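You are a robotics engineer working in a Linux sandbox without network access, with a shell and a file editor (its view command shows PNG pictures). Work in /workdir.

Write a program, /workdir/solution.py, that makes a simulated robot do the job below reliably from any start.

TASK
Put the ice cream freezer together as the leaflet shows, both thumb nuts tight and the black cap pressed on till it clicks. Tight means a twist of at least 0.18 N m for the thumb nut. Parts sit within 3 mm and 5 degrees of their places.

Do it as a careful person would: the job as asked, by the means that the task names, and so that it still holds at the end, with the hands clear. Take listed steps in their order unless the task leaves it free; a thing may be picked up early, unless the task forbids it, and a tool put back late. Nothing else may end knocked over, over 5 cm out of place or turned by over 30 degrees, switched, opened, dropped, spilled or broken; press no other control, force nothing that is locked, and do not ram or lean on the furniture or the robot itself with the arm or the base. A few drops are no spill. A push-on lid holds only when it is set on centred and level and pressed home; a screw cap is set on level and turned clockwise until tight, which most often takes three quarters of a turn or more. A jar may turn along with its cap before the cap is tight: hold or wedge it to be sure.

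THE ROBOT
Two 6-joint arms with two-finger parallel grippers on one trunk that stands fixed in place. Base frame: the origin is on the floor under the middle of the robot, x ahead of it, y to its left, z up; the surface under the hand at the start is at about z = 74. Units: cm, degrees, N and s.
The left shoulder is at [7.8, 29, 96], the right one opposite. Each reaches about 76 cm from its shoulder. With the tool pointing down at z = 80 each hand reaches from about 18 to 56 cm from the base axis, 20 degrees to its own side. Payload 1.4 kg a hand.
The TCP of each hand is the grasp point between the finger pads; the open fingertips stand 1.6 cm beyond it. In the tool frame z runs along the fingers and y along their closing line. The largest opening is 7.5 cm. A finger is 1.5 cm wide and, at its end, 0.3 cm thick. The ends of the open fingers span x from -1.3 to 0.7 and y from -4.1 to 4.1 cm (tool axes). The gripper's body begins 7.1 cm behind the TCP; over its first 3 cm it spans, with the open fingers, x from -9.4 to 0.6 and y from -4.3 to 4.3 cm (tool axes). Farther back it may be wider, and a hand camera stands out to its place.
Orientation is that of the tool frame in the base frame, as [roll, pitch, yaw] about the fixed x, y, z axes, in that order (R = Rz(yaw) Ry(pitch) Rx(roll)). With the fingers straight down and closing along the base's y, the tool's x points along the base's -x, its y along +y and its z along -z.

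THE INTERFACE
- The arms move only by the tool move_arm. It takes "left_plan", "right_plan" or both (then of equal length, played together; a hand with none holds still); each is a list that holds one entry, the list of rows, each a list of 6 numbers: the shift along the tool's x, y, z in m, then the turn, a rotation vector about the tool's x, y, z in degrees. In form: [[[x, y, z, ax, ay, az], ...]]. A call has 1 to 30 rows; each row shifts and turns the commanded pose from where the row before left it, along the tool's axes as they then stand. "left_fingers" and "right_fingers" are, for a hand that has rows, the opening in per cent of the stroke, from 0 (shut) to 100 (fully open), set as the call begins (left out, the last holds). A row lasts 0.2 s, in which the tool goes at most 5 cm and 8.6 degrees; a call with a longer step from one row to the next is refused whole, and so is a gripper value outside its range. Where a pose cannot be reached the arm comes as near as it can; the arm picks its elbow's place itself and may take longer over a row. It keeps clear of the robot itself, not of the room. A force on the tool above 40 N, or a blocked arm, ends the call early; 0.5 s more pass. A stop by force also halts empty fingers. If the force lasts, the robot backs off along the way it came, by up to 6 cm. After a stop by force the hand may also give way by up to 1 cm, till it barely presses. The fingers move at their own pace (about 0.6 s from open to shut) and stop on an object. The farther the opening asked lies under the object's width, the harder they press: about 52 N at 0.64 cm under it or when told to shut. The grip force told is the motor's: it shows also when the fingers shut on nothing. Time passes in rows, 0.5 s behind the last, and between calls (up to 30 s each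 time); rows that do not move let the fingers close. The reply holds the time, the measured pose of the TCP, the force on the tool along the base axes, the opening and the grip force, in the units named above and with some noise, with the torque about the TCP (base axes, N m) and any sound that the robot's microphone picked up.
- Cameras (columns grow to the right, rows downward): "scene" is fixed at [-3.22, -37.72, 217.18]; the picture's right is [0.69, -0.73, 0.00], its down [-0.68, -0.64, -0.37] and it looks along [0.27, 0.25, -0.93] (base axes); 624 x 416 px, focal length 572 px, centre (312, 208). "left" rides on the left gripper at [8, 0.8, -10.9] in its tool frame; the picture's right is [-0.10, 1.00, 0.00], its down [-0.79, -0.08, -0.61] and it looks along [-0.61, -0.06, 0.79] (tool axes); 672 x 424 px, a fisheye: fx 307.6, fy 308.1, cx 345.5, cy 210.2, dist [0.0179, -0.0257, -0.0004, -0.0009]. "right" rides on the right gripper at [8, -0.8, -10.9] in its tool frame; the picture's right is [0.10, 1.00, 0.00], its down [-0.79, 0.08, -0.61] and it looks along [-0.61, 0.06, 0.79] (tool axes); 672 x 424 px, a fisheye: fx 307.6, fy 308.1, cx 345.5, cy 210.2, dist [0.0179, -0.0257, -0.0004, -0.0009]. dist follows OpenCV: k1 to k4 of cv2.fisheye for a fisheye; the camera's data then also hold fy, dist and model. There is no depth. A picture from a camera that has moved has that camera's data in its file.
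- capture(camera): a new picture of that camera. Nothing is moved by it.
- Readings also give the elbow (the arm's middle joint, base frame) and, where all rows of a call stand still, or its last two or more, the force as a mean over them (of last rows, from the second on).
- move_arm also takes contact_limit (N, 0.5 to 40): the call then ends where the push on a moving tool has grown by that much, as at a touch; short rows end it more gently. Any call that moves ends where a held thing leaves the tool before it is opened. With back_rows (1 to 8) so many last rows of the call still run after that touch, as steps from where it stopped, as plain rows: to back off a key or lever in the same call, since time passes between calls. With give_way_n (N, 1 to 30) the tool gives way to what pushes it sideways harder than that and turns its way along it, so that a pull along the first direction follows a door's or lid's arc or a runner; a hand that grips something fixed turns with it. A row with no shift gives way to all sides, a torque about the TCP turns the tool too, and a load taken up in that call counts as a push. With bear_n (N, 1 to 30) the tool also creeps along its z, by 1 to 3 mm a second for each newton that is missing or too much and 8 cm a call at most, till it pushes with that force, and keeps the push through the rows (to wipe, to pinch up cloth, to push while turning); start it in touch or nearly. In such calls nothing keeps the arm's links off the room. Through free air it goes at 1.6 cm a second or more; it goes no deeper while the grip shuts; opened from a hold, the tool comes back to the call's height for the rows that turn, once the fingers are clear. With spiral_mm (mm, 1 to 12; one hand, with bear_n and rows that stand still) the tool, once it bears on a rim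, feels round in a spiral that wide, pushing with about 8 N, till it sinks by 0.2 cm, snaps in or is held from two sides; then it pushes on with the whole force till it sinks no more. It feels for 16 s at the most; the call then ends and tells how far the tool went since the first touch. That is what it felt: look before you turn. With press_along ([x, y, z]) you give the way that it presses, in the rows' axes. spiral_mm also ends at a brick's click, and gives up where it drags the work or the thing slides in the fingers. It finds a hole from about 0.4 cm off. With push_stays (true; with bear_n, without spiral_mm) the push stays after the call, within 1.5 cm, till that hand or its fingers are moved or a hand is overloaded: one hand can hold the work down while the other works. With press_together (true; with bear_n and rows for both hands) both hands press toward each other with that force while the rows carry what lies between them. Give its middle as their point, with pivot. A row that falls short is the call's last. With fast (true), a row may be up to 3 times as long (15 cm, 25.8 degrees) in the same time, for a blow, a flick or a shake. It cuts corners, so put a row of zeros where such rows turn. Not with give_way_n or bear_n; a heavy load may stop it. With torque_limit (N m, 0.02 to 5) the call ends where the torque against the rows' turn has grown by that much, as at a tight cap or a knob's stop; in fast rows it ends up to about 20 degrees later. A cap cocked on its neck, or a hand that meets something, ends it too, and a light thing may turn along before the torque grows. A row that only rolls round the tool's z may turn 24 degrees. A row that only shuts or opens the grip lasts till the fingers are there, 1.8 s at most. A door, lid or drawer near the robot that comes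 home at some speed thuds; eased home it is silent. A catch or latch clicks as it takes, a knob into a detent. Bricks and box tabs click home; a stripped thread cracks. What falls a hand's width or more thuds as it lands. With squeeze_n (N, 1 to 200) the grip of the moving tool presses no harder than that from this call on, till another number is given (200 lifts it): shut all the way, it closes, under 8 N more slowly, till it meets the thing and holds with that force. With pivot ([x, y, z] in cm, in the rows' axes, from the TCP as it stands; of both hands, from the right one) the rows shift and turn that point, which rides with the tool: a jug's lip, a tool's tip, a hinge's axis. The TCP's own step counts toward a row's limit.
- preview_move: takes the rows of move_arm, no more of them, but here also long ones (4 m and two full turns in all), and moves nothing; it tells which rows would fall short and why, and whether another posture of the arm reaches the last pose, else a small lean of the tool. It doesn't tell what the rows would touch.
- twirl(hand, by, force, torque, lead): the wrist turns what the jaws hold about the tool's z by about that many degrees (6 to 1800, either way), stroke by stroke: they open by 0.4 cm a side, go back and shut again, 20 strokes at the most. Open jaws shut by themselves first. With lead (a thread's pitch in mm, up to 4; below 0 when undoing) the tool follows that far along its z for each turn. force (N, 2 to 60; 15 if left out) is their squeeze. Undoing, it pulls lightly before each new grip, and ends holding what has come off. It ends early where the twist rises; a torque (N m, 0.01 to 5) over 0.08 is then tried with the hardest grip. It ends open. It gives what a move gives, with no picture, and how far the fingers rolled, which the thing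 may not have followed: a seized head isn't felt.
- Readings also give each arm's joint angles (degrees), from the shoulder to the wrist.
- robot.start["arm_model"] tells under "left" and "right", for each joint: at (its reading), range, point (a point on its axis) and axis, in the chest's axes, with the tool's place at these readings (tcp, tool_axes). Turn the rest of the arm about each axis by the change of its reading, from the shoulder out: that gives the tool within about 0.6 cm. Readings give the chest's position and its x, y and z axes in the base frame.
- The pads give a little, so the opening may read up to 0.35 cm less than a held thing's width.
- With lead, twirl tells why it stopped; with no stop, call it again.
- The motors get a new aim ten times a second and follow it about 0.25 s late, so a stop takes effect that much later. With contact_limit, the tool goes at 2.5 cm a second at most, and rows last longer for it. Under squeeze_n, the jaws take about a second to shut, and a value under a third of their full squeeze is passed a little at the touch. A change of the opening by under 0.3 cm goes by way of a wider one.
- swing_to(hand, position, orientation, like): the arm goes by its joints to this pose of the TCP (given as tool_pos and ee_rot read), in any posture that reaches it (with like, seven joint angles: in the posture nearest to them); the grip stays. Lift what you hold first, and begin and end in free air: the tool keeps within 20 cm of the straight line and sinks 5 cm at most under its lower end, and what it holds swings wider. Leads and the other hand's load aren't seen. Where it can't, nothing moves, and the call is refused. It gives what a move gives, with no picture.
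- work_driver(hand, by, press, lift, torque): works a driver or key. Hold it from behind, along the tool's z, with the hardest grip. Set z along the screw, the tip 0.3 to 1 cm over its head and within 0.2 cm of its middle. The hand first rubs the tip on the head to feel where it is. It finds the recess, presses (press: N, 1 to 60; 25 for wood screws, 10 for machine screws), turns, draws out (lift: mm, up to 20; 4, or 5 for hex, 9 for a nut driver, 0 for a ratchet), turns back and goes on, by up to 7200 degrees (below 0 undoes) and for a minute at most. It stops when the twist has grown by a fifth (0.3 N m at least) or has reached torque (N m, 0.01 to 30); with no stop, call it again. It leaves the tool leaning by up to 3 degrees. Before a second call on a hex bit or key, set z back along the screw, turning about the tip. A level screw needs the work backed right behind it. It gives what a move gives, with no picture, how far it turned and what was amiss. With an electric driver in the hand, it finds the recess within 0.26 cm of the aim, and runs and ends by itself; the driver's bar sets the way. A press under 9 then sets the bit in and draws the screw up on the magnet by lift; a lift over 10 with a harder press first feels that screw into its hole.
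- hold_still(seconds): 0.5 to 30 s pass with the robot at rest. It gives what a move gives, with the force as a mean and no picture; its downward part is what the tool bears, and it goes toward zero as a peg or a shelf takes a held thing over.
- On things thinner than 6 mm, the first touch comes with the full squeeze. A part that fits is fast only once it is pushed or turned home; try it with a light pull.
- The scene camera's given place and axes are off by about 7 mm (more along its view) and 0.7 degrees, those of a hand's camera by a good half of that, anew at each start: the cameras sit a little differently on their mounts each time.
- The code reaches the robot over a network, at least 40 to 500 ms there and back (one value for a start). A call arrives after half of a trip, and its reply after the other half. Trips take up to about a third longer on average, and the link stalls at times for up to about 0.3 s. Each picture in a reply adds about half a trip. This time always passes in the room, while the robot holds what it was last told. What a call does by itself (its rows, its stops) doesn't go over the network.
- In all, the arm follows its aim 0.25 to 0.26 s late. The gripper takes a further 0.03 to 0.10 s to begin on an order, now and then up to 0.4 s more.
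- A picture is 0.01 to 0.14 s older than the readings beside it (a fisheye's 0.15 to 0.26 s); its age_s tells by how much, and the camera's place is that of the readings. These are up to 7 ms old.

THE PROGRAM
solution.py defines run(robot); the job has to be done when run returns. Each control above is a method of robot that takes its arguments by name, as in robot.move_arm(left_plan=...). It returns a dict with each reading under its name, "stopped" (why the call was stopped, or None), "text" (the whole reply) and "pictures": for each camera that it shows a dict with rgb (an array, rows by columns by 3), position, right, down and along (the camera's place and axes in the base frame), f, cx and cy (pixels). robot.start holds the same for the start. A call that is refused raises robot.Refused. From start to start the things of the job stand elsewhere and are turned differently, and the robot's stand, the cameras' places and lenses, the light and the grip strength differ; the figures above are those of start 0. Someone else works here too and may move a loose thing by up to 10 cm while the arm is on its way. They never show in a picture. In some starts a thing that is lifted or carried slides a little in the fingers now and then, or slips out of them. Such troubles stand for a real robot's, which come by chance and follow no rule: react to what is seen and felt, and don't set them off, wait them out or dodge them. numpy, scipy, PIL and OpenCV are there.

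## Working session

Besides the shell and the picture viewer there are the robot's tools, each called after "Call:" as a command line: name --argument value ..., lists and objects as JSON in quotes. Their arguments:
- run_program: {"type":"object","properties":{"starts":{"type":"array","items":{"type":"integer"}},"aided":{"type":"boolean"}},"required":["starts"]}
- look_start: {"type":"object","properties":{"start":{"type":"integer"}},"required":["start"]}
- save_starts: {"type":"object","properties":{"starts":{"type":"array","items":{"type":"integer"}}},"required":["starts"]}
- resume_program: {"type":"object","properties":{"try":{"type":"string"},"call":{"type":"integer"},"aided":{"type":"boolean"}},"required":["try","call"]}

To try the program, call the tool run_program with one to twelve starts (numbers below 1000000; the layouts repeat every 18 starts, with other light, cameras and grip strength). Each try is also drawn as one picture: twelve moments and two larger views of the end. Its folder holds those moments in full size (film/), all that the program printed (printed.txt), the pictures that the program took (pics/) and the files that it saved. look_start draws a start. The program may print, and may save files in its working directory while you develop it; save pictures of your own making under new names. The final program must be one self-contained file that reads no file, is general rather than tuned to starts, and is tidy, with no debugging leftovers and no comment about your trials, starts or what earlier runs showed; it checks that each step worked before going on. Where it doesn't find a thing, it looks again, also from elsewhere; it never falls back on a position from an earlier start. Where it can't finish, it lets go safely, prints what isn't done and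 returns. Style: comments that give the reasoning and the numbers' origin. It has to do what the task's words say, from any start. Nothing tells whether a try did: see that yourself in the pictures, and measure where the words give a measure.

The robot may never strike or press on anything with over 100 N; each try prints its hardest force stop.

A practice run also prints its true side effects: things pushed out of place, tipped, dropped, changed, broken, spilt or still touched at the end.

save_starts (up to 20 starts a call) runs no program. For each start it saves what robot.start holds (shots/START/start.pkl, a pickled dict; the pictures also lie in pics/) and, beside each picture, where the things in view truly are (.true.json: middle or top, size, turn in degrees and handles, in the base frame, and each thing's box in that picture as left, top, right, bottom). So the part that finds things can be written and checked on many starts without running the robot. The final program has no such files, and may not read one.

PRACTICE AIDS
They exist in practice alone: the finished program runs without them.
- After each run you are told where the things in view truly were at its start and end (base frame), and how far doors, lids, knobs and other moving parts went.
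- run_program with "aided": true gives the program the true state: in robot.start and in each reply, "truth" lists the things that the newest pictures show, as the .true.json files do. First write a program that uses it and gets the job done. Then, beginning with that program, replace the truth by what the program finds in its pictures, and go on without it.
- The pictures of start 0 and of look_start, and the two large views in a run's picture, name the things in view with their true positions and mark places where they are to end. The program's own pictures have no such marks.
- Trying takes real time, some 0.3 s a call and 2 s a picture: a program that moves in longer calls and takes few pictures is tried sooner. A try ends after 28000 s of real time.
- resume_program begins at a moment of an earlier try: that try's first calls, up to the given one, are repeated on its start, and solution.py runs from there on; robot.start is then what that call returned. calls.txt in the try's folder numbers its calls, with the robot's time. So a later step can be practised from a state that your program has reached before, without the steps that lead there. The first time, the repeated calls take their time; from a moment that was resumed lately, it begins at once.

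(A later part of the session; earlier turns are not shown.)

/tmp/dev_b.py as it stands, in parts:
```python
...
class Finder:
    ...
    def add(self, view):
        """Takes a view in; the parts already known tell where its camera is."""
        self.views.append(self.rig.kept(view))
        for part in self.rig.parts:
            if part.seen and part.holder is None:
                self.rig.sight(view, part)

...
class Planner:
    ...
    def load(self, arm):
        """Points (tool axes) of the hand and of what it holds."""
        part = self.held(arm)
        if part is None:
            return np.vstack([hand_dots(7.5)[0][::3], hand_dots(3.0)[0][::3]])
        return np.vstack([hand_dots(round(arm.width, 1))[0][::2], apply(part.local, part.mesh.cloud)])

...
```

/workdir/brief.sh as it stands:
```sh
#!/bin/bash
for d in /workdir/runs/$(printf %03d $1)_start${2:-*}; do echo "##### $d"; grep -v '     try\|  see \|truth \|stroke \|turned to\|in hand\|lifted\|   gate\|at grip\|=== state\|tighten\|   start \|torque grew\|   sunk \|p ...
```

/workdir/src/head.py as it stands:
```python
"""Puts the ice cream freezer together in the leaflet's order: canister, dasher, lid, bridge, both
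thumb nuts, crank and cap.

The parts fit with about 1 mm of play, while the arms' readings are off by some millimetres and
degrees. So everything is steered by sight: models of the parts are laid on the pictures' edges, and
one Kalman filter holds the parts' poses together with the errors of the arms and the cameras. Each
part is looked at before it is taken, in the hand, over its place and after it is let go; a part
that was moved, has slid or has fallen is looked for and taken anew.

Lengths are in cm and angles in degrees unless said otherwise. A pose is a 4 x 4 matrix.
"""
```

```bash
cd /workdir && for s in 27 32 34 35 36 37; do ./brief.sh 38 $s | cut -c1-200; grep -a tighten runs/038_start$s/dbg.txt | awk '{printf "%s ", $4}'; echo; grep -ac snap runs/038_start$s/dbg.txt; done
```

```text
##### /workdir/runs/038_start27
  survey 0 missing ['lid']
  survey 1 missing []
PICK canister left cost 1.6 lean 36 | FIT canister cost 0.7 lean 36  | rel[0.110.020.08]True | 
PICK dasher left cost 0.4 lean 12 | FIT dasher cost 0.3 lean 12  | rel[0.18-0.050.26] | 
PICK lid left cost 1.2 lean 32 | FIT lid cost 0.6 lean 32  | rel[0.320.111.59]True | 
PICK bridge left cost 12.5 lean 42 | FIT bridge cost 10.1 lean 42  | rel[0.050.070.19]True | 
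PICK nut right cost 3.2 lean 40 | FIT nut cost 2.3 lean 39  |      wiggled from 0.8419379984393416 to 0.5954921073378259
rel[0.070.60.61]True | 
SCREW left 0 245.0 415.0   | PICK nut left cost 1.3 lean 12 | FIT nut cost 1.2 lean 12  | rel[0.040.60.05]True | 
SCREW left 32 260.0 410.0   | PICK crank left cost 1.7 lean 8 | FIT crank cost 1.6 lean 9  |      wiggled from 2.197626339635221 to 1.6896430809320861
rel[0.140.347.58]True | 
PICK crank left cost 1.9 lean 1 | FIT crank cost 0.8 lean 8  | rel[0.030.157.46]True | 
PICK cap left cost 0.9 lean 28 | FIT cap cost 0.5 lean 29  | rel[0.33-0.082.23] | 
DONE [('canister', True), ('dasher', True), ('lid', True), ('bridge', True), ('nut', True), ('nut', True), ('crank', True), ('cap', True)]
0.14 0.22 0.26 0.33 0.38 0.11 0.18 0.31 0.24 0.59 
2
##### /workdir/runs/038_start32
  survey 0 missing ['crank', 'lid']
  survey 1 missing ['lid']
  survey 2 missing ['lid']
  survey 3 missing ['lid']
  survey 4 missing ['lid']
  survey 5 missing ['lid']
  survey 6 missing ['lid']
  survey 7 missing ['lid']
  survey 8 missing ['lid']
  survey 9 missing []
PICK canister left cost 0.5 lean 20 | FIT canister cost 0.2 lean 20  | rel[0.160.020.12]True | 
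PICK dasher left cost 0.7 lean 24 | FIT dasher cost 0.3 lean 24  | rel[0.11-0.040.31] | 
PICK lid left cost 0.7 lean 24 | FIT lid cost 0.3 lean 23  | rel[0.130.050.12]True | 
MAKE WAY [-3.33 -1.91 -0.  ]
PICK pail left cost 0.3 lean 8 | slid left # 175 true [45.9  15.57 86.88] err [ 2.72  1.6  -0.01] [ 1.91 -4.72  0.23] F [12.4  2.1 -1.9] [-0.14  0.65 -0.18] w 0.87 52.7
slid left # 176 true [43.93 14.29 86.8 ] err [ 0.75  0.31 -0.08] [ 3.06 -6.73  1.  ] F [12.4  3.8 -4.2] [-0.1   0.26 -0.06] w 0.87 52.5
slid left # 177 true [43.02 13.87 86.85] err [-0.16 -0.11 -0.03] [ 2.76 -6.64  0.48] F [12.6  3.4 -3.3] [ 0.01  0.42 -0.09] w 0.87 53.1
PICK bridge right cost 11.1 lean 48 | FIT bridge cost 6.8 lean 48  |      wiggled from 0.9818441154966671 to 0.7767092329431442
     wiggled from 0.7693228343507563 to 0.17497194932880333
rel[0.150.090.24]True | 
PICK nut left cost 2.5 lean 32 | FIT nut cost 1.9 lean 32  | rel[0.020.630.09]True | 
SCREW left 24 180.0 330.0   | PICK nut left cost 1.7 lean 20 | FIT nut cost 1.4 lean 19  | rel[0.020.590.22]True | 
SCREW left 40 160.0 300.0   | PICK crank right cost 16.8 lean 48 | SET DOWN crank [ 44.33   1.1   74.     0.     0.   -22.5 ] cost 1.6 lean 48
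PICK crank left cost 0.3 lean 16 | FIT crank cost 0.2 lean 16  | rel[0.040.197.73]True | 
PICK cap left cost 1.8 lean 40 | FIT cap cost 0.9 lean 39  | rel[0.22-0.0.13] | 
DONE [('canister', True), ('dasher', True), ('lid', True), ('bridge', True), ('nut', True), ('nut', True), ('crank', True), ('cap', True)]
0.13 0.21 0.29 0.32 0.47 0.07 0.14 0.23 0.29 0.36 0.37 
2
##### /workdir/runs/038_start34
  survey 0 missing ['nut']
  survey 1 missing []
PICK canister left cost 0.2 lean 12 | FIT canister cost 0.1 lean 12  | rel[0.090.020.22]True | 
PICK dasher left cost 0.1 lean 8 | FIT dasher cost 0.1 lean 8  | rel[0.12-0.060.35] | 
PICK lid left cost 0.1 lean 8 | FIT lid cost 0.0 lean 8  | rel[0.110.050.11]True | 
PICK bridge right cost 2.7 lean 24 | FIT bridge cost 1.8 lean 24  | rel[0.090.040.26]True | 
PICK nut left cost 1.1 lean 0 | FIT nut cost 0.9 lean 1  | rel[0.040.561.1] | 
SCREW left 0 140.0 310.0   | PICK nut left cost 1.8 lean 16 | FIT nut cost 1.2 lean 16  |      wiggled from 0.8188377146077173 to 0.6088548161560894
rel[0.060.630.23]True | 
SCREW left 0 175.0 345.0   | PICK crank left cost 1.6 lean 24 | FIT crank cost 1.1 lean 24  |      wiggled from 2.250396336330141 to 1.56356891240263
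rel[0.030.237.6] | 
PICK cap left cost 0.7 lean 24 | FIT cap cost 0.4 lean 25  | rel[0.17-0.010.72] | 
DONE [('canister', True), ('dasher', True), ('lid', True), ('bridge', True), ('nut', True), ('nut', True), ('crank', True), ('cap', True)]
0.17 0.23 0.34 0.41 0.18 0.23 0.32 0.32 
2
##### /workdir/runs/038_start35
  survey 0 missing []
PICK canister left cost 0.5 lean 20 | FIT canister cost 0.2 lean 20  | rel[0.06-0.010.12] | 
PICK dasher left cost 0.8 lean 24 | FIT dasher cost 0.4 lean 24  | rel[0.16-0.020.35] | 
PICK lid left cost 0.3 lean 16 | FIT lid cost 0.1 lean 16  |    # 109 move_arm stopped in row 11 (left hand): the held thing left the tool; the commanded pose is now the measured one {'heard': 'thud',
the lid left the fingers
  survey 0 missing ['lid']
  survey 1 missing []
PICK lid left cost 0.8 lean 16 | FIT lid cost 0.7 lean 16  | rel[0.13-0.010.04] | 
PICK bridge right cost 3.3 lean 24 | FIT bridge cost 1.7 lean 24  | rel[0.070.010.21]True | 
PICK nut left cost 1.8 lean 0 |    route short by -0.08504189433235601
   route short by -0.09674816968919686
FIT nut cost 0.9 lean 0  |    route short by -0.36982255836947653
rel[0.030.520.34]True | 
SCREW left 8 325.0 495.0   | PICK nut right cost 1.3 lean 12 |    route short by -0.23851155848160732
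   route short by -0.24114204613617507
FIT nut cost 1.2 lean 11  |      wiggled from 0.7606616363336869 to 0.5683633677995132
rel[0.010.540.19]True | 
SCREW right 24 30.0 180.0   | PICK crank right cost 1.6 lean 24 | FIT crank cost 0.7 lean 24  | rel[0.060.187.39]True | 
PICK cap right cost 0.7 lean 24 | FIT cap cost 0.4 lean 24  |    press 12 [ 0.08 -0.21  0.48] F [ 2.8  2.1 15.4] snap
rel[0.18-0.111.61] | 
DONE [('canister', True), ('dasher', True), ('lid', True), ('bridge', True), ('nut', True), ('nut', True), ('crank', True), ('cap', True)]
0.11 0.23 0.30 0.38 0.40 0.19 0.33 0.36 
2
##### /workdir/runs/038_start36
  survey 0 missing []
PICK canister left cost 0.3 lean 16 | FIT canister cost 0.2 lean 17  | rel[0.130.010.21]True | 
PICK dasher left cost 0.9 lean 24 | FIT dasher cost 0.3 lean 24  | rel[0.16-0.050.02] | 
PICK lid left cost 1.2 lean 32 | FIT lid cost 0.6 lean 32  | rel[0.170.050.23]True | 
PICK bridge left cost 8.9 lean 48 |    route short by -1.002468223814756
   route short by -1.0021242824886776
FIT bridge cost 6.6 lean 50  |      wiggled from 1.889880328801464 to 2.274036630350448
     wiggled from 0.9738642230167578 to 0.33757489936202134
rel[0.090.060.11]True | 
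PICK nut left cost 2.2 lean 28 | FIT nut cost 1.7 lean 27  | rel[0.020.520.26]True | 
SCREW left 0 250.0 420.0   | PICK nut left cost 4.0 lean 44 | FIT nut cost 2.5 lean 44  |      wiggled from 0.8188387491557378 to 0.6145612695905598
rel[0.020.60.32]True | 
SCREW left 48 290.0 400.0   | PICK crank right cost 3.4 lean 40 | FIT crank cost 2.0 lean 41  |      wiggled from 2.163343053355149 to 1.2575848839894803
rel[0.180.38.83]True | 
PICK crank left cost 3.7 lean 7 | FIT crank cost 11.0 lean 6  | rel[0.10.167.53]True | 
PICK cap left cost 0.2 lean 12 | FIT cap cost 0.1 lean 14  |    press 12 [ 0.15 -0.13  0.17] F [ 0.6  0.5 14.1] snap
rel[0.11-0.091.56] | 
DONE [('canister', True), ('dasher', True), ('lid', True), ('bridge', True), ('nut', True), ('nut', True), ('crank', True), ('cap', True)]
0.25 0.37 0.35 -0.10 0.18 0.16 0.19 0.21 0.23 0.42 0.49 
2
##### /workdir/runs/038_start37
  survey 0 missing []
PICK canister left cost 0.3 lean 16 | FIT canister cost 0.1 lean 16  | rel[0.17-0.020.17] | 
PICK dasher left cost 0.8 lean 24 | FIT dasher cost 0.4 lean 24  | rel[0.16-0.030.42] | 
PICK lid left cost 0.3 lean 16 | FIT lid cost 0.1 lean 16  | rel[0.1-0.010.16] | 
PICK bridge right cost 5.7 lean 40 | FIT bridge cost 2.8 lean 40  | rel[0.060.050.1] | 
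PICK nut left cost 1.2 lean 12 | FIT nut cost 1.1 lean 12  | rel[0.020.580.27]True | 
SCREW left 24 190.0 340.0   | MAKE WAY [-3.55 -1.89 -0.  ]
PICK pail left cost 0.2 lean 0 | slid left # 319 true [41.7  12.63 86.67] err [ 2.91  1.59 -0.01] [ 1.58 -4.72  0.51] F [13.2  3.2 -2.3] [-0.29  0.62  0.02] w 0.88 55.6
slid left # 320 true [39.65 11.33 86.64] err [ 0.86  0.3  -0.04] [ 2.74 -6.76  1.61] F [14.1  3.5 -4.1] [-0.24  0.3   0.13] w 0.87 56.1
slid left # 321 true [39.04 11.05 86.63] err [ 0.25  0.02 -0.05] [ 2.58 -6.95  1.62] F [12.5  4.  -4.8] [-0.22  0.24  0.16] w 0.87 56.0
PICK nut left cost 9.0 lean 36 |    route short by -0.41201854687334505
   route short by -0.3954217399762283
FIT nut cost 2.1 lean 36  |    route short by -0.6081768865125504
rel[0.020.560.35]True | 
SCREW left 32 160.0 310.0   | PICK crank left cost 3.3 lean 40 | FIT crank cost 1.6 lean 40  | rel[0.18-0.022.94] | 
PICK cap left cost 0.1 lean 8 | FIT cap cost 0.0 lean 9  | rel[0.2-0.050.62] | 
DONE [('canister', True), ('dasher', True), ('lid', True), ('bridge', True), ('nut', True), ('nut', True), ('crank', True), ('cap', True)]
0.14 0.21 0.30 0.32 0.38 0.13 0.12 0.23 0.34 0.40 
2
```

```bash
cd /workdir && ls runs | sed 's/_.*//' | uniq -c | tr '\n' ' '; echo; grep -a "not where it was" runs/*/dbg.txt | cut -c1-120; cat src/devbase.py src/ecommon.py
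```

```text
      1 002       1 003       1 004       1 005       1 006       1 007       2 008       1 009       1 010       1 011       1 012       2 013       2 014       1 015       1 016       1 017       1 018       1 019       1 020       1 021       1 022       2 023       6 024       2 025       6 026       1 027       1 028       6 029       1 030       2 031       4 032       4 033       4 034       6 035       6 036       6 037       6 038 
runs/013_start0/dbg.txt:TROUBLE the nut is not where it was
runs/013_start0/dbg.txt:TROUBLE the nut is not where it was
runs/013_start0/dbg.txt:TROUBLE the nut is not where it was
runs/018_start3/dbg.txt:TROUBLE the crank is not where it was
runs/018_start3/dbg.txt:TROUBLE the crank is not where it was
runs/018_start3/dbg.txt:TROUBLE the crank is not where it was
runs/022_start0/dbg.txt:the pail is not where it was
runs/022_start0/dbg.txt:the nut is not where it was
runs/024_start14/dbg.txt:the crank is not where it was
runs/024_start4/dbg.txt:the lid is not where it was
runs/026_start3/dbg.txt:the cap is not where it was
runs/026_start8/dbg.txt:the cap is not where it was
runs/029_start29/dbg.txt:the nut is not where it was
runs/031_start3/dbg.txt:the canister is not where it was
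runs/031_start3/dbg.txt:the canister is not where it was
runs/031_start3/dbg.txt:the lid is not where it was
runs/031_start3/dbg.txt:the nut is not where it was
runs/031_start3/dbg.txt:the nut is not where it was
runs/031_start3/dbg.txt:the nut is not where it was
runs/031_start3/dbg.txt:the nut is not where it was
runs/031_start3/dbg.txt:the nut is not where it was
runs/031_start3/dbg.txt:the nut is not where it was
runs/031_start3/dbg.txt:the nut is not where it was
runs/031_start3/dbg.txt:the nut is not where it was
runs/031_start3/dbg.txt:the nut is not where it was
runs/031_start3/dbg.txt:the nut is not where it was
runs/031_start3/dbg.txt:the nut is not where it was
runs/031_start3/dbg.txt:the nut is not where it was
runs/031_start3/dbg.txt:the nut is not where it was
runs/031_start3/dbg.txt:the nut is not where it was
runs/031_start6/dbg.txt:the canister is not where it was
runs/031_start6/dbg.txt:the canister is not where it was
runs/031_start6/dbg.txt:the canister is not where it was
runs/031_start6/dbg.txt:the canister is not where it was
runs/031_start6/dbg.txt:the canister is not where it was
runs/031_start6/dbg.txt:the canister is not where it was
runs/031_start6/dbg.txt:the nut is not where it was
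runs/034_start13/dbg.txt:the dasher is not where it was
runs/034_start13/dbg.txt:the dasher is not where it was
runs/035_start12/dbg.txt:the canister is not where it was
runs/035_start12/dbg.txt:the canister is not where it was
runs/035_start12/dbg.txt:the canister is not where it was
runs/035_start12/dbg.txt:the canister is not where it was
runs/035_start12/dbg.txt:the canister is not where it was
runs/035_start12/dbg.txt:the canister is not where it was
runs/035_start12/dbg.txt:the canister is not where it was
runs/035_start12/dbg.txt:the canister is not where it was
runs/035_start12/dbg.txt:the canister is not where it was
runs/035_start14/dbg.txt:the crank is not where it was
runs/036_start12/dbg.txt:the cap is not where it was
runs/036_start14/dbg.txt:the crank is not where it was
runs/036_start14/dbg.txt:the bridge is not where it was
runs/036_start20/dbg.txt:the nut is not where it was
runs/036_start23/dbg.txt:the nut is not where it was
runs/037_start14/dbg.txt:the crank is not where it was
runs/037_start30/dbg.txt:the lid is not where it was
import pickle,time,os,traceback,glob
np.set_printoptions(precision=2,suppress=True,linewidth=190)
class Recorder:
    def __init__(s,robot): s.r=robot;s.start=robot.start;s.Refused=robot.Refused;s.log=[('start',{},robot.start)];s.n=0
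    def __getattr__(s,name):
        def f(**kw):
            s.n+=1
            try: r=getattr(s.r,name)(**kw)
            except s.Refused as e: s.log.append((name,kw,str(e)));print('REFUSED',name,e);raise
            s.log.append((name,kw,r));s.last=r
            if name!='capture':
                known=('stopped','text','time','pictures','truth','chest position','chest axes')
                extra={k:v for k,v in r.items() if k not in known and not k.startswith(('left_','right_')) and 'joints allow' not in k}
                if extra or r.get('stopped'): print('   #',s.n,name,r.get('stopped'),extra)
            return r
        return f
    def save(s):
        out=[]
        for n,k,r in s.log:
            if isinstance(r,dict) and r.get('pictures'):
                r=dict(r,pictures={c:dict(p,rgb=cv2.imencode('.png',p['rgb'])[1]) for c,p in r['pictures'].items()})
            out.append((n,k,r))
        pickle.dump(out,open('log.pkl','wb'))
def run_dir(run,start='*'): return glob.glob(f'/workdir/runs/{int(run):03d}_start{start}')[0] if start!='*' else glob.glob(f'/workdir/runs/{int(run):03d}_*')[0]
def load_log(run,start='*'):
    L=pickle.load(open(run_dir(run,start)+'/log.pkl','rb'))
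    for n,k,r in L:
        if isinstance(r,dict):
            for p in (r.get('pictures') or {}).values(): p['rgb']=cv2.imdecode(p['rgb'],1)
    return L
class Replay:
    class Refused(Exception): pass
    def __init__(s,run,start='*'): s.log=load_log(run,start);s.start=s.log[0][2];s.n=0
    def __getattr__(s,name):
        def f(**kw):
            s.n+=1
            if s.n>=len(s.log): raise SystemExit('end of log')
            n,k,r=s.log[s.n]
            if n!=name or k.get('camera')!=kw.get('camera'): raise SystemExit(f'replay differs at {s.n}: {n} {k.get("camera")} vs {name} {kw.get("camera")}')
            if isinstance(r,str): raise s.Refused(r)
            s.last=r;return r
        return f
    def save(s): pass
TN={'pail':'freezer pail','canister':'cream canister','dasher':'dasher','lid':'canister lid','bridge':'bridge','crank':'crank','nut':'thumb nut','cap':'crank cap'}
def true_poses(things,name):
    out=[]
    for t in things:
        if t['name']==TN[name]:
            T=upright([*t['centre'][:2],t['foot_top_z'][0]],t['yaw'])
            out.append(T@pose([-2.9,0,0]) if name=='crank' else T)
    return out
def all_truth(start):
    import json
    T={}
    for c in ['scene','left','right']:
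        for t in json.load(open(f'/workdir/shots/{start%18}/pics/000_{c}.true.json'))['things']: T[(t['name'],tuple(t['centre']))]=t
    return list(T.values())
def start_no(): return int(os.getcwd().split('start')[-1].split('_')[0])
def p6(T): return np.r_[T[:3,3],rotvec(T)]
def overlay(rig,view,things=None,k=2):
    im=cv2.resize(view.rgb[:,:,::-1],None,fx=k,fy=k,interpolation=cv2.INTER_CUBIC)
    for t in things or rig.parts:
        if not getattr(t,'seen',True): continue
        try: o=Outline(view,t.mesh,inv(view.camera.pose())@t.pose(),rig.hiders(view,t))
        except Exception: continue
        for p in o.pixels: cv2.circle(im,tuple(np.round(((p+.5)*k-.5)*4).astype(int)),3,(0,255,255),-1,cv2.LINE_AA,2)
    return im
def note(rig,v,fits):
    side=v.arm.side if v.arm else 'scene'
    if fits: print('  see',rig.robot.n,side,', '.join(f'{t.name}{"" if f.good else "!!"} {f.count}:{f.support:.2f}/{f.surprise:.1f}{"J" if f.leapt else ""}' for t,f in fits.items() if f.count))
    cv2.imwrite(f'o{rig.robot.n:03d}_{side}.jpg',overlay(rig,v))
def show(A,t='',T=None):
    print(t,A.side,'#',A.rig.robot.n,'true',A.pose()[:3,3],'' if T is None else f'err {A.pose()[:3,3]-T[:3,3]} {rotvec(A.pose()@inv(T))}','F',A.force,A.torque,'w',A.width,A.grip)
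def truth(rig,*names):
    t=rig.robot.last.get('truth') or []
    if isinstance(t,dict): t=t.get('things',[])
    for x in t:
        if any(TN[n]==x['name'] for n in names): print('      truth',*[v for k,v in x.items() if k not in('size','box')])
KEEP=('errors','play','q','aim','bias','way','mount','local','holder','stud','seen','home','fast','missed','grip','width')
def dump(job,tag):
    rig=job.rig;M=rig.belief.members
    def enc(v):
        if any(v is x for x in M): return ('ref',M.index(v))
        return ('grip',vars(v)) if isinstance(v,Grip) else v
    pickle.dump(dict(P=rig.belief.P,members=[{k:enc(v) for k,v in vars(m).items() if k in KEEP} for m in M],n=rig.robot.n,table=job.table,tables=rig.tables,start=getattr(job,'start0',None) or {k:v for k,v in rig.robot.start.items()}),open(f'state_{tag}.pkl','wb'));print('=== state',tag,'at call',rig.robot.n)
def restore(robot,run,tag,start='*'):
    st=pickle.load(open(f'{run_dir(run,start)}/state_{tag}.pkl','rb'))
    now=robot.start;robot.start=st['start'];job=Job(robot);job.start0=st['start'];rig=job.rig;M=rig.belief.members
    while len(M)<len(st['members']): Thing(rig.belief,'x',None)
    def dec(v):
        if isinstance(v,tuple) and v[0]=='ref': return M[v[1]]
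        if isinstance(v,tuple) and v[0]=='grip': g=Grip.__new__(Grip);vars(g).update(v[1]);return g
        return v
    for m,k in zip(M,st['members']):
        for a,v in k.items(): setattr(m,a,dec(v))
    rig.belief.P=st['P'];robot.n=st['n'];rig.tables=st['tables'];job.table=st.get('table',np.array([[25.,-30],[60,50]]));robot.last=now
    for A in rig.arms: A.width=None;A.read(now)
    return job
def run(robot):
    import sys
    rec=Recorder(robot);out=sys.stdout;sys.stdout=open('dbg.txt','w',buffering=1)
    try: main(rec,start_no())
    except Exception: traceback.print_exc(file=out);traceback.print_exc(file=sys.stdout)
    finally: rec.save();sys.stdout=out
```

```bash
cd /workdir && cat > t65.py <<'E'
# true moves of standing things between aided pictures (moves by "someone")
import pickle,glob,numpy as np,sys
for d in sorted(glob.glob('runs/0[23]*_start*')):
    if not any(d[5:8]==r for r in '023 024 026 029 035 036 037 038'.split()): continue
    try: L=pickle.load(open(d+'/log.pkl','rb'))
    except Exception as e: continue
    first={};seen=set();touched=set()
    for i,(n,k,r) in enumerate(L):
        if not isinstance(r,dict): continue
        t=r.get('truth') or []
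        if isinstance(t,dict): t=t.get('things',[])
        for x in t:
            nm=x['name'];c=np.array(x['centre'])
            if i==0 or nm not in first or (nm=='thumb nut' and len(first[nm])<2 and all(np.linalg.norm(c-f[0])>1 for f in first[nm])):
                if nm not in first or all(np.linalg.norm(c-f[0])>1 for f in first[nm]): first.setdefault(nm,[]).append((c,x['yaw']))
                continue
            f=min(first[nm],key=lambda f:np.linalg.norm(f[0]-c))
            if np.linalg.norm(f[0][:2]-c[:2])>1.5 and nm not in touched and abs(c[2]-f[0][2])<1.4 and (nm) not in seen:
                seen.add(nm);print(d[5:],'call',i,nm,f[0],f[1],'->',c,x['yaw'],'moved %.1f'%np.linalg.norm(f[0][:2]-c[:2]))
            if c[2]-f[0][2]>1.4 and nm!='thumb nut': touched.add(nm)
E
python3 t65.py
```

```text
024_start14 call 109 bridge [ 53.8 -17.2  75.7] -108.0 -> [33.5  4.7 76.6] -68.0 moved 29.9
024_start4 call 60 canister lid [54.  43.6 75.2] -137.0 -> [58.3 35.8 75.2] -141.0 moved 8.9
026_start1 call 282 freezer pail [49.4 15.7 81.9] -102.0 -> [48.1 17.6 82.5] -104.0 moved 2.3
026_start3 call 436 crank cap [ 23.5 -24.9  74.9] -177.0 -> [ 21.7 -17.8  74.9] -175.0 moved 7.3
026_start8 call 643 crank cap [37.3 -1.5 74.9] 176.0 -> [38.9 -9.8 74.9] -177.0 moved 8.5
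029_start12 call 508 crank cap [ 32.  -26.7  74.9] -7.0 -> [ 26.3 -30.   74.9] 1.0 moved 6.6
029_start26 call 322 thumb nut [35.9  2.9 74.7] -105.0 -> [32.6 11.6 74.7] -71.0 moved 9.3
029_start29 call 290 thumb nut [ 36.6 -14.8  74.7] -136.0 -> [33.1 -8.1 74.8] -125.0 moved 7.6
036_start12 call 511 crank cap [ 32.  -26.7  74.9] -7.0 -> [ 25.6 -33.4  74.9] -3.0 moved 9.3
036_start14 call 177 bridge [ 53.8 -17.2  75.7] -108.0 -> [47.4 -0.8 76.1] 179.0 moved 17.6
036_start19 call 348 freezer pail [49.4 15.7 81.9] -102.0 -> [46.3 13.8 82.7] -100.0 moved 3.6
036_start20 call 152 bridge [ 50.8 -18.1  75.7] -92.0 -> [ 49.7 -19.6  75.3] -64.0 moved 1.9
036_start20 call 327 thumb nut [ 43.  -13.9  74.7] 65.0 -> [45.5 -7.3 74.7] 44.0 moved 7.1
036_start23 call 296 thumb nut [35.4  1.6 74.7] -174.0 -> [29.9 -2.1 74.7] -166.0 moved 6.6
037_start27 call 15 cream canister [62.8 15.3 79.6] -173.0 -> [61.3 15.5 80.2] -167.0 moved 1.5
037_start30 call 95 canister lid [42.1 43.6 75.2] -32.0 -> [48.4 39.6 75.2] -29.0 moved 7.5
038_start27 call 17 cream canister [62.8 15.3 79.6] -173.0 -> [61.  15.7 80.1] -166.0 moved 1.8
038_start32 call 176 freezer pail [53.5 20.3 81.9] -91.0 -> [51.5 19.2 82.4] -90.0 moved 2.3
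038_start37 call 320 freezer pail [49.4 15.7 81.9] -102.0 -> [47.4 14.6 82.5] -100.0 moved 2.3
```

```bash
cd /workdir && pkill -f dry.py; cat src/head.py | tail -3; cat mk.sh; cat src/geom.py src/belief.py src/parts.py
```

```text
Lengths are in cm and angles in degrees unless said otherwise. A pose is a 4 x 4 matrix.
"""
#!/bin/bash
cd /workdir; for n in "$@"; do cat src/$n.py; echo; echo; done > solution.py; python3 -m py_compile solution.py
from collections import namedtuple
from copy import copy
from functools import cache, cached_property
from itertools import combinations, product

import cv2
import numpy as np
from scipy.spatial import ConvexHull, cKDTree
from scipy.spatial.distance import pdist
from scipy.spatial.transform import Rotation

X, Y, Z = np.eye(3)


def unit(v):
    return v / np.maximum(np.linalg.norm(v, axis=-1, keepdims=True), 1e-12)


def rot(vector):
    """Rotation matrix of a rotation vector in degrees."""
    return cv2.Rodrigues(np.radians(np.asarray(vector, float)))[0]


def rotvec(R):
    return Rotation.from_matrix(R[:3, :3]).as_rotvec(degrees=True)


def pose(p=(0, 0, 0), R=None):
    T = np.eye(4)
    T[:3, 3] = p
    if R is not None:
        T[:3, :3] = R
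    return T


def inv(T):
    return pose(-T[:3, :3].T @ T[:3, 3], T[:3, :3].T)


def apply(T, points):
    return np.asarray(points, float) @ T[:3, :3].T + T[:3, 3]


def shifted(T, by):
    return pose(by) @ T


def turned(T, vector, about):
    R = rot(vector)
    return pose(about - R @ about, R) @ T


def upright(p, yaw=0.0):
    return pose(p, rot(Z * yaw))


def yaw_of(T):
    return np.degrees(np.arctan2(T[1, 0], T[0, 0]))


def tilt_of(T):
    return np.degrees(np.arccos(np.clip(T[2, 2], -1, 1)))


def wrap(angle, period=360.0):
    return (angle + period / 2) % period - period / 2


def heading(yaw):
    return np.array([np.cos(np.radians(yaw)), np.sin(np.radians(yaw)), 0.0])


def between(A, B, t):
    """The pose a share t of the way from A to B."""
    return pose(A[:3, 3] + t * (B[:3, 3] - A[:3, 3]), A[:3, :3] @ rot(t * rotvec(inv(A) @ B)))


def gap(A, B):
    """Distance (cm) and angle (degrees) between two poses."""
    return np.linalg.norm(A[:3, 3] - B[:3, 3]), np.linalg.norm(rotvec(inv(A) @ B))


def hand_down(yaw=0.0, lean=0.0, roll=0.0):
    """Tool axes with the fingers down and the camera behind them as seen along yaw; then the
    fingers lean forward by lean, and the hand rolls about them by roll."""
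    return rot(Z * yaw) @ np.diag([-1.0, 1, -1]) @ rot(-Y * lean) @ rot(Z * roll)


class Chain:
    """Kinematics of one arm, from the robot's own arm model. Joint angles are in degrees."""

    def __init__(self, model, chest):
        used = [0, 1, 3, 4, 5, 6]  # the third entry of the model is no joint on this arm
        self.used = used
        self.points = np.array(model['point'])[used] + chest
        self.axes = unit(np.array(model['axis'])[used])
        self.at = np.array(model['at'])[used]
        self.tool = pose(np.array(model['tcp']) + chest, Rotation.from_matrix(np.array(model['tool_axes']).T).as_matrix())
        self.low, self.high = np.array(model['range'])[used].T
        # Restate the model in the posture with the upper arm upright and the fingers down.
        rest = np.array([0.0, 0, 90, 90, 90, 0])
        self.tool, self.points, self.axes = self.links(rest)
        self.axes, self.at = np.round(self.axes), rest
        self.tool[:3, :3] = np.round(self.tool[:3, :3])
        self.base = self.points[0]
        self.points[:, 1] = self.tool[1, 3] = self.base[1]
        self.wrist = apply(inv(self.tool), [self.points[5, 0], self.base[1], self.points[4, 2]])

    def links(self, q):
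        """Tool pose, and a point and the direction of each joint's axis."""
        M, points, axes = np.eye(4), [], []
        for p, a, angle in zip(self.points, self.axes, q - self.at):
            points.append(apply(M, p))
            axes.append(M[:3, :3] @ a)
            M = M @ turned(np.eye(4), a * angle, p)
        return M @ self.tool, np.array(points), np.array(axes)

    def forward(self, q):
        return self.links(q)[0]

    def inverse(self, T):
        """Joint angles (elbow up) for one tool pose or many; not a number beyond the arm's length."""
        x, y, z = np.moveaxis(T[..., :3, :3] @ self.wrist + T[..., :3, 3] - self.base, -1, 0)
        swing = np.arctan2(y, x)
        R, c, s = T[..., :3, :3] @ self.tool[:3, :3].T, np.cos(swing)[..., None], np.sin(swing)[..., None]
        ahead, across = c * R[..., 0, :] + s * R[..., 1, :], c * R[..., 1, :] - s * R[..., 0, :]
        pitch, side = np.arctan2(ahead[..., 2], R[..., 2, 2]), -np.arcsin(np.clip(across[..., 2], -1, 1))
        roll = np.arctan2(across[..., 0], across[..., 1])
        shoulder, elbow, knuckle, cross = (self.points[[1, 2, 3, 4]] - self.base)[:, [0, 2]]
        drop = knuckle[1] - cross[1]
        out, up = np.hypot(x, y) + drop * np.sin(pitch) - shoulder[0], z + drop * np.cos(pitch) - shoulder[1]
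        upper, fore, d = np.linalg.norm(elbow - shoulder), np.linalg.norm(knuckle - elbow), np.hypot(out, up)
        d = np.where((abs(upper - fore) < d) & (d < upper + fore), d, np.nan)
        lift = np.arctan2(out, up) - np.arccos((upper**2 + d**2 - fore**2) / (2 * upper * d))
        bend = np.arccos((d**2 - upper**2 - fore**2) / (2 * upper * fore)) - np.arctan2(*(knuckle - elbow))
        turns = [swing * self.axes[0, 2], lift, bend, pitch - lift - bend, side * self.axes[4, 0], roll * self.axes[5, 2]]
        return self.at + np.degrees(np.stack(turns, axis=-1))


def adjoint(T):
    """Restates a small motion (shift in cm, turn in rad) from the axes of T in those that T is given in."""
    A = np.zeros((6, 6))
    A[:3, :3] = A[3:, 3:] = T[:3, :3]
    A[:3, 3:] = np.cross(T[:3, 3], T[:3, :3].T).T
    return A


def nudge(motion):
    return pose(motion[:3], rot(np.degrees(motion[3:])))


def motion_of(T):
    return np.r_[T[:3, 3], np.radians(rotvec(T))]


def doubt(shift, turn):
    """Standard deviations of a pose, from cm and degrees (each one number or three)."""
    return np.r_[np.ones(3) * shift, np.radians(np.ones(3) * turn)]
class Belief:
    """One Kalman filter over the arms' errors, the cameras' mounts and the parts' poses. It keeps
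    what they have in common, so that a part seen beside the pail is known well against the pail
    even while both are known poorly in the room."""

    def __init__(self):
        self.P, self.members = np.zeros((0, 0)), []

    def claim(self, member, spread):
        n = len(self.P)
        self.P = np.pad(self.P, (0, len(spread)))
        self.P[n:, n:] = np.diag(np.square(spread))
        self.members.append(member)
        return slice(n, len(self.P))

    def loosen(self, slot, spread, axes=None):
        root = np.diag(spread) if axes is None else adjoint(axes) * spread
        self.P[slot, slot] += root @ root.T

    def forget(self, slot, spread):
        self.P[slot], self.P[:, slot] = 0, 0
        self.loosen(slot, spread)

    def saved(self):
        return self.P.copy(), [dict(vars(member)) for member in self.members]

    def restore(self, saved):
        self.P = saved[0].copy()
        for member, state in zip(self.members, saved[1]):
            vars(member).update(state)

    def against(self, thing, other):
        """Rates of the thing's motion (in its own axes) as seen from the other, or from the room."""
        return adjoint(inv(thing.pose())) @ (thing.rates() - (other.rates() if other else 0))

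    def covariance(self, H):
        return H @ self.P @ H.T + 1e-9 * np.eye(len(H))

    def settle(self, H, motion, information):
        """Takes in a finding that moved the best guess of H x by motion, with that information."""
        S, PH = self.covariance(H), self.P @ H.T
        change = PH @ np.linalg.solve(S, motion)
        self.P -= PH @ np.linalg.solve(np.eye(len(H)) + information @ S, information) @ PH.T
        self.P = (self.P + self.P.T) / 2
        for member in self.members:
            member.absorb(change[member.slot])

    def measure(self, H, value, spread):
        S, noise = self.covariance(H), np.diag(np.square(spread))
        self.settle(H, S @ np.linalg.solve(S + noise, value), np.linalg.inv(noise))


class Thing:
    """Something with an estimated pose on its holder: an arm, another thing, or (None) the room."""

    def __init__(self, belief, name, mesh, holder=None, local=np.eye(4), spread=np.zeros(6)):
        self.belief, self.name, self.mesh, self.holder, self.local = belief, name, mesh, holder, local
        self.slot = belief.claim(self, spread)

    def pose(self):
        return self.holder.pose() @ self.local if self.holder else self.local

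    def rates(self):
        """Its motion in the room's axes per unit of each of the filter's unknowns."""
        J = self.holder.rates() if self.holder else np.zeros((6, len(self.belief.P)))
        J[:, self.slot] += adjoint(self.pose())
        return J

    def absorb(self, change):
        self.local = self.local @ nudge(change)

    def put(self, holder, local, spread):
        """Starts afresh from this pose."""
        self.holder, self.local = holder, local
        self.belief.forget(self.slot, spread)

    def pass_to(self, holder):
        """From now on it moves with this holder."""
        A = np.eye(len(self.belief.P))
        A[self.slot] = self.belief.against(self, holder)
        self.belief.P = A @ self.belief.P @ A.T
        self.holder, self.local = holder, inv(holder.pose()) @ self.pose() if holder else self.pose()

    def loosen(self, spread, axes=None):
        """It may have moved by spread, in its own axes or in these (given in the room's)."""
        self.belief.loosen(self.slot, spread, None if axes is None else inv(self.pose()) @ axes)

    def expect(self, other, T, spread):
        """Takes in that it lies at the pose T (room axes) against the other, within spread."""
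        self.belief.measure(self.belief.against(self, other), motion_of(inv(self.pose()) @ T), spread)
TABLE = 74.0


def mark(radius, height, paint, sides=16, phase=0.0, at=(0, 0, 0)):
    """The mouth of a hole in a level face."""
    return lathe([(radius + 0.03, height + 0.003, paint), (radius, height + 0.003, 'hole'), (0, height + 0.003, 'hole')], sides, phase, at)


def around(pieces, count):
    return [placed(piece, upright((0, 0, 0), 360 * i / count)) for i in range(count) for piece in pieces]


# The parts, measured from close pictures. Each has its origin under its axis and z up.
FLOOR, RIM, EAR, STUD, STUD_TOP = 1.2, 13.0, 14.3, 9.9, 15.9
PAIL = Mesh(
    lathe([(0, 0, 'green'), (7.49, 0, 'green'), (7.74, 1.89, 'hoop'), (7.8, 2.77, 'green'), (8.4, 9.91, 'hoop'),
           (8.47, 10.83, 'green'), (8.6, RIM, 'green'), (7.7, RIM, 'green'), (6.77, FLOOR, 'wood'), (0, FLOOR, 'wood')], 16),
    lathe([(5, FLOOR, 'iron'), (5, 2.3, 'iron'), (4.08, 2.3, 'iron'), (4.08, FLOOR, 'iron')], 32),
    *around([solid([(x, y, z) for y in (-1.3, 1.3) for x, z in ((8.3, EAR), (11.3, EAR), (11.3, 13.48), (8.27, 9.47))], 'iron'),
             lathe([(0.28, EAR, 'tin'), (0.28, 15.82, 'tin'), (0.2, STUD_TOP, 'tin'), (0, STUD_TOP, 'tin')], 12, at=(STUD, 0, 0))], 2))
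CANISTER = Mesh(lathe([(0, 0, 'mirror'), (4, 0, 'mirror'), (4, 11.19, 'mirror'), (3.7, 11.19, 'tin'), (3.7, 0.4, 'tin'), (0, 0.4, 'tin')], 40))
DASHER = Mesh(
    lathe([(0, 0.1, 'iron'), (0.5, 0.1, 'iron'), (0.5, 13.65, 'iron'), (0, 13.65, 'iron')], 16),
    block((-0.345, 0.345), (-0.345, 0.345), (13.65, 14.83), 'iron'),
    lathe([(0.27, 14.83, 'iron'), (0.27, 15.68, 'iron'), (0.17, 15.8, 'iron'), (0, 15.8, 'iron')], 12),
    *around([block((2.62, 3.47), (-0.275, 0.275), (0.9, 9.26), 'wood'), block((0.3, 3.4), (-0.225, 0.225), (0, 0.88), 'iron'),
             block((0.3, 2.62), (-0.16, 0.16), (4.38, 5.08), 'iron'), block((0.3, 2.62), (-0.16, 0.16), (8.39, 9.09), 'iron')], 4))
LID = Mesh(lathe([(0, 0, 'tin'), (3.6, 0, 'tin'), (3.6, 0.58, 'tin'), (4.26, 0.58, 'tin'), (4.26, 0.84, 'tin'), (1.6, 0.84, 'tin'),
                  (1.6, 2.3, 'tin'), (0.57, 2.3, 'hole'), (0, 2.3, 'hole')], 40))
BRIDGE = Mesh(  # its middle has a low rail along each side
    loft([[(x, -1.485, 0), (x, 1.485, 0), (x, 1.485, 0.76 + rail), (x, 0.7, 0.76), (x, -0.7, 0.76), (x, -1.485, 0.76 + rail)]
          for x, rail in ((-11.28, 0), (-7.1, 0), (-6.9, 0.125), (6.9, 0.125), (7.1, 0), (11.28, 0))], 'red'),
    mark(0.605, 0.76, 'red'), *around([mark(0.39, 0.76, 'red', at=(STUD, 0, 0))], 2))
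REST = Mesh(block((-7, 7), (-0.6, 0.6), (0, 0.5), 'wood'), *around([block((6, 7), (-2.5, 2.5), (0, 1.2), 'wood')], 2))
CRANK = Mesh(
    block((-1.1, 1.1), (-1.1, 1.1), (0, 1.2), 'red'), mark(0.555, 1.2, 'red', 4, 45), block((1.1, 6.7), (-0.67, 0.67), (0, 0.58), 'red'),
    lathe([(0.57, 0.58, 'wood'), (0.83, 2, 'wood'), (1.085, 3.35, 'wood'), (0.95, 4.6, 'wood'), (0.78, 4.9, 'wood'), (0, 4.9, 'wood')], 20, at=(5.79, 0, 0)))
NUT = Mesh(lathe([(0, 0, 'hole'), (0.36, 0, 'brass'), (0.78, 0, 'brass'), (0.78, 0.4, 'brass'), (1.4, 0.4, 'brass'), (1.4, 1.5, 'brass'),
                  (0.32, 1.5, 'hole'), (0, 1.5, 'hole')], 12))
CAP = Mesh(lathe([(0, 0, 'black'), (0.94, 0, 'black'), (0.935, 1.1, 'black'), (0.85, 1.5, 'black'), (0.42, 1.78, 'black'), (0, 1.8, 'black')]))


def finger_pieces(width, tip=1.25):
    """The two fingers at this opening, in tool axes: cross-sections measured from the hand's camera."""
    sections = ((-7.2, 0.3, 2.42, -9.2, 1), (-5.4, 0.3, 2.42, -6.4, 1), (-1.42, 0.08, 0.75, -2.9, 0.65), (tip, 0, 0.27, -0.58, 0.27))
    return [loft([[(x, side * (width / 2 + y), z) for x, y in ((0.655, inner), (0.655, outer), (back, back_outer), (back, inner))[::side]]
                  for z, inner, outer, back, back_outer in sections], 'black') for side in (-1, 1)]


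PALM = block((-9.4, 0.7), (-5, 5), (-11, -6.6), 'black')
WRIST = [lathe([(0, -24, 'black'), (3.3, -24, 'black'), (3.3, -11, 'black'), (0, -11, 'black')], 8, at=(-4.4, 0, 0)),
         block((6.8, 10.4), (-2.2, 2.2), (-13.4, -9.9), 'black'), block((-1.5, 7), (-1.2, 1.2), (-12.6, -11.2), 'black')]
```

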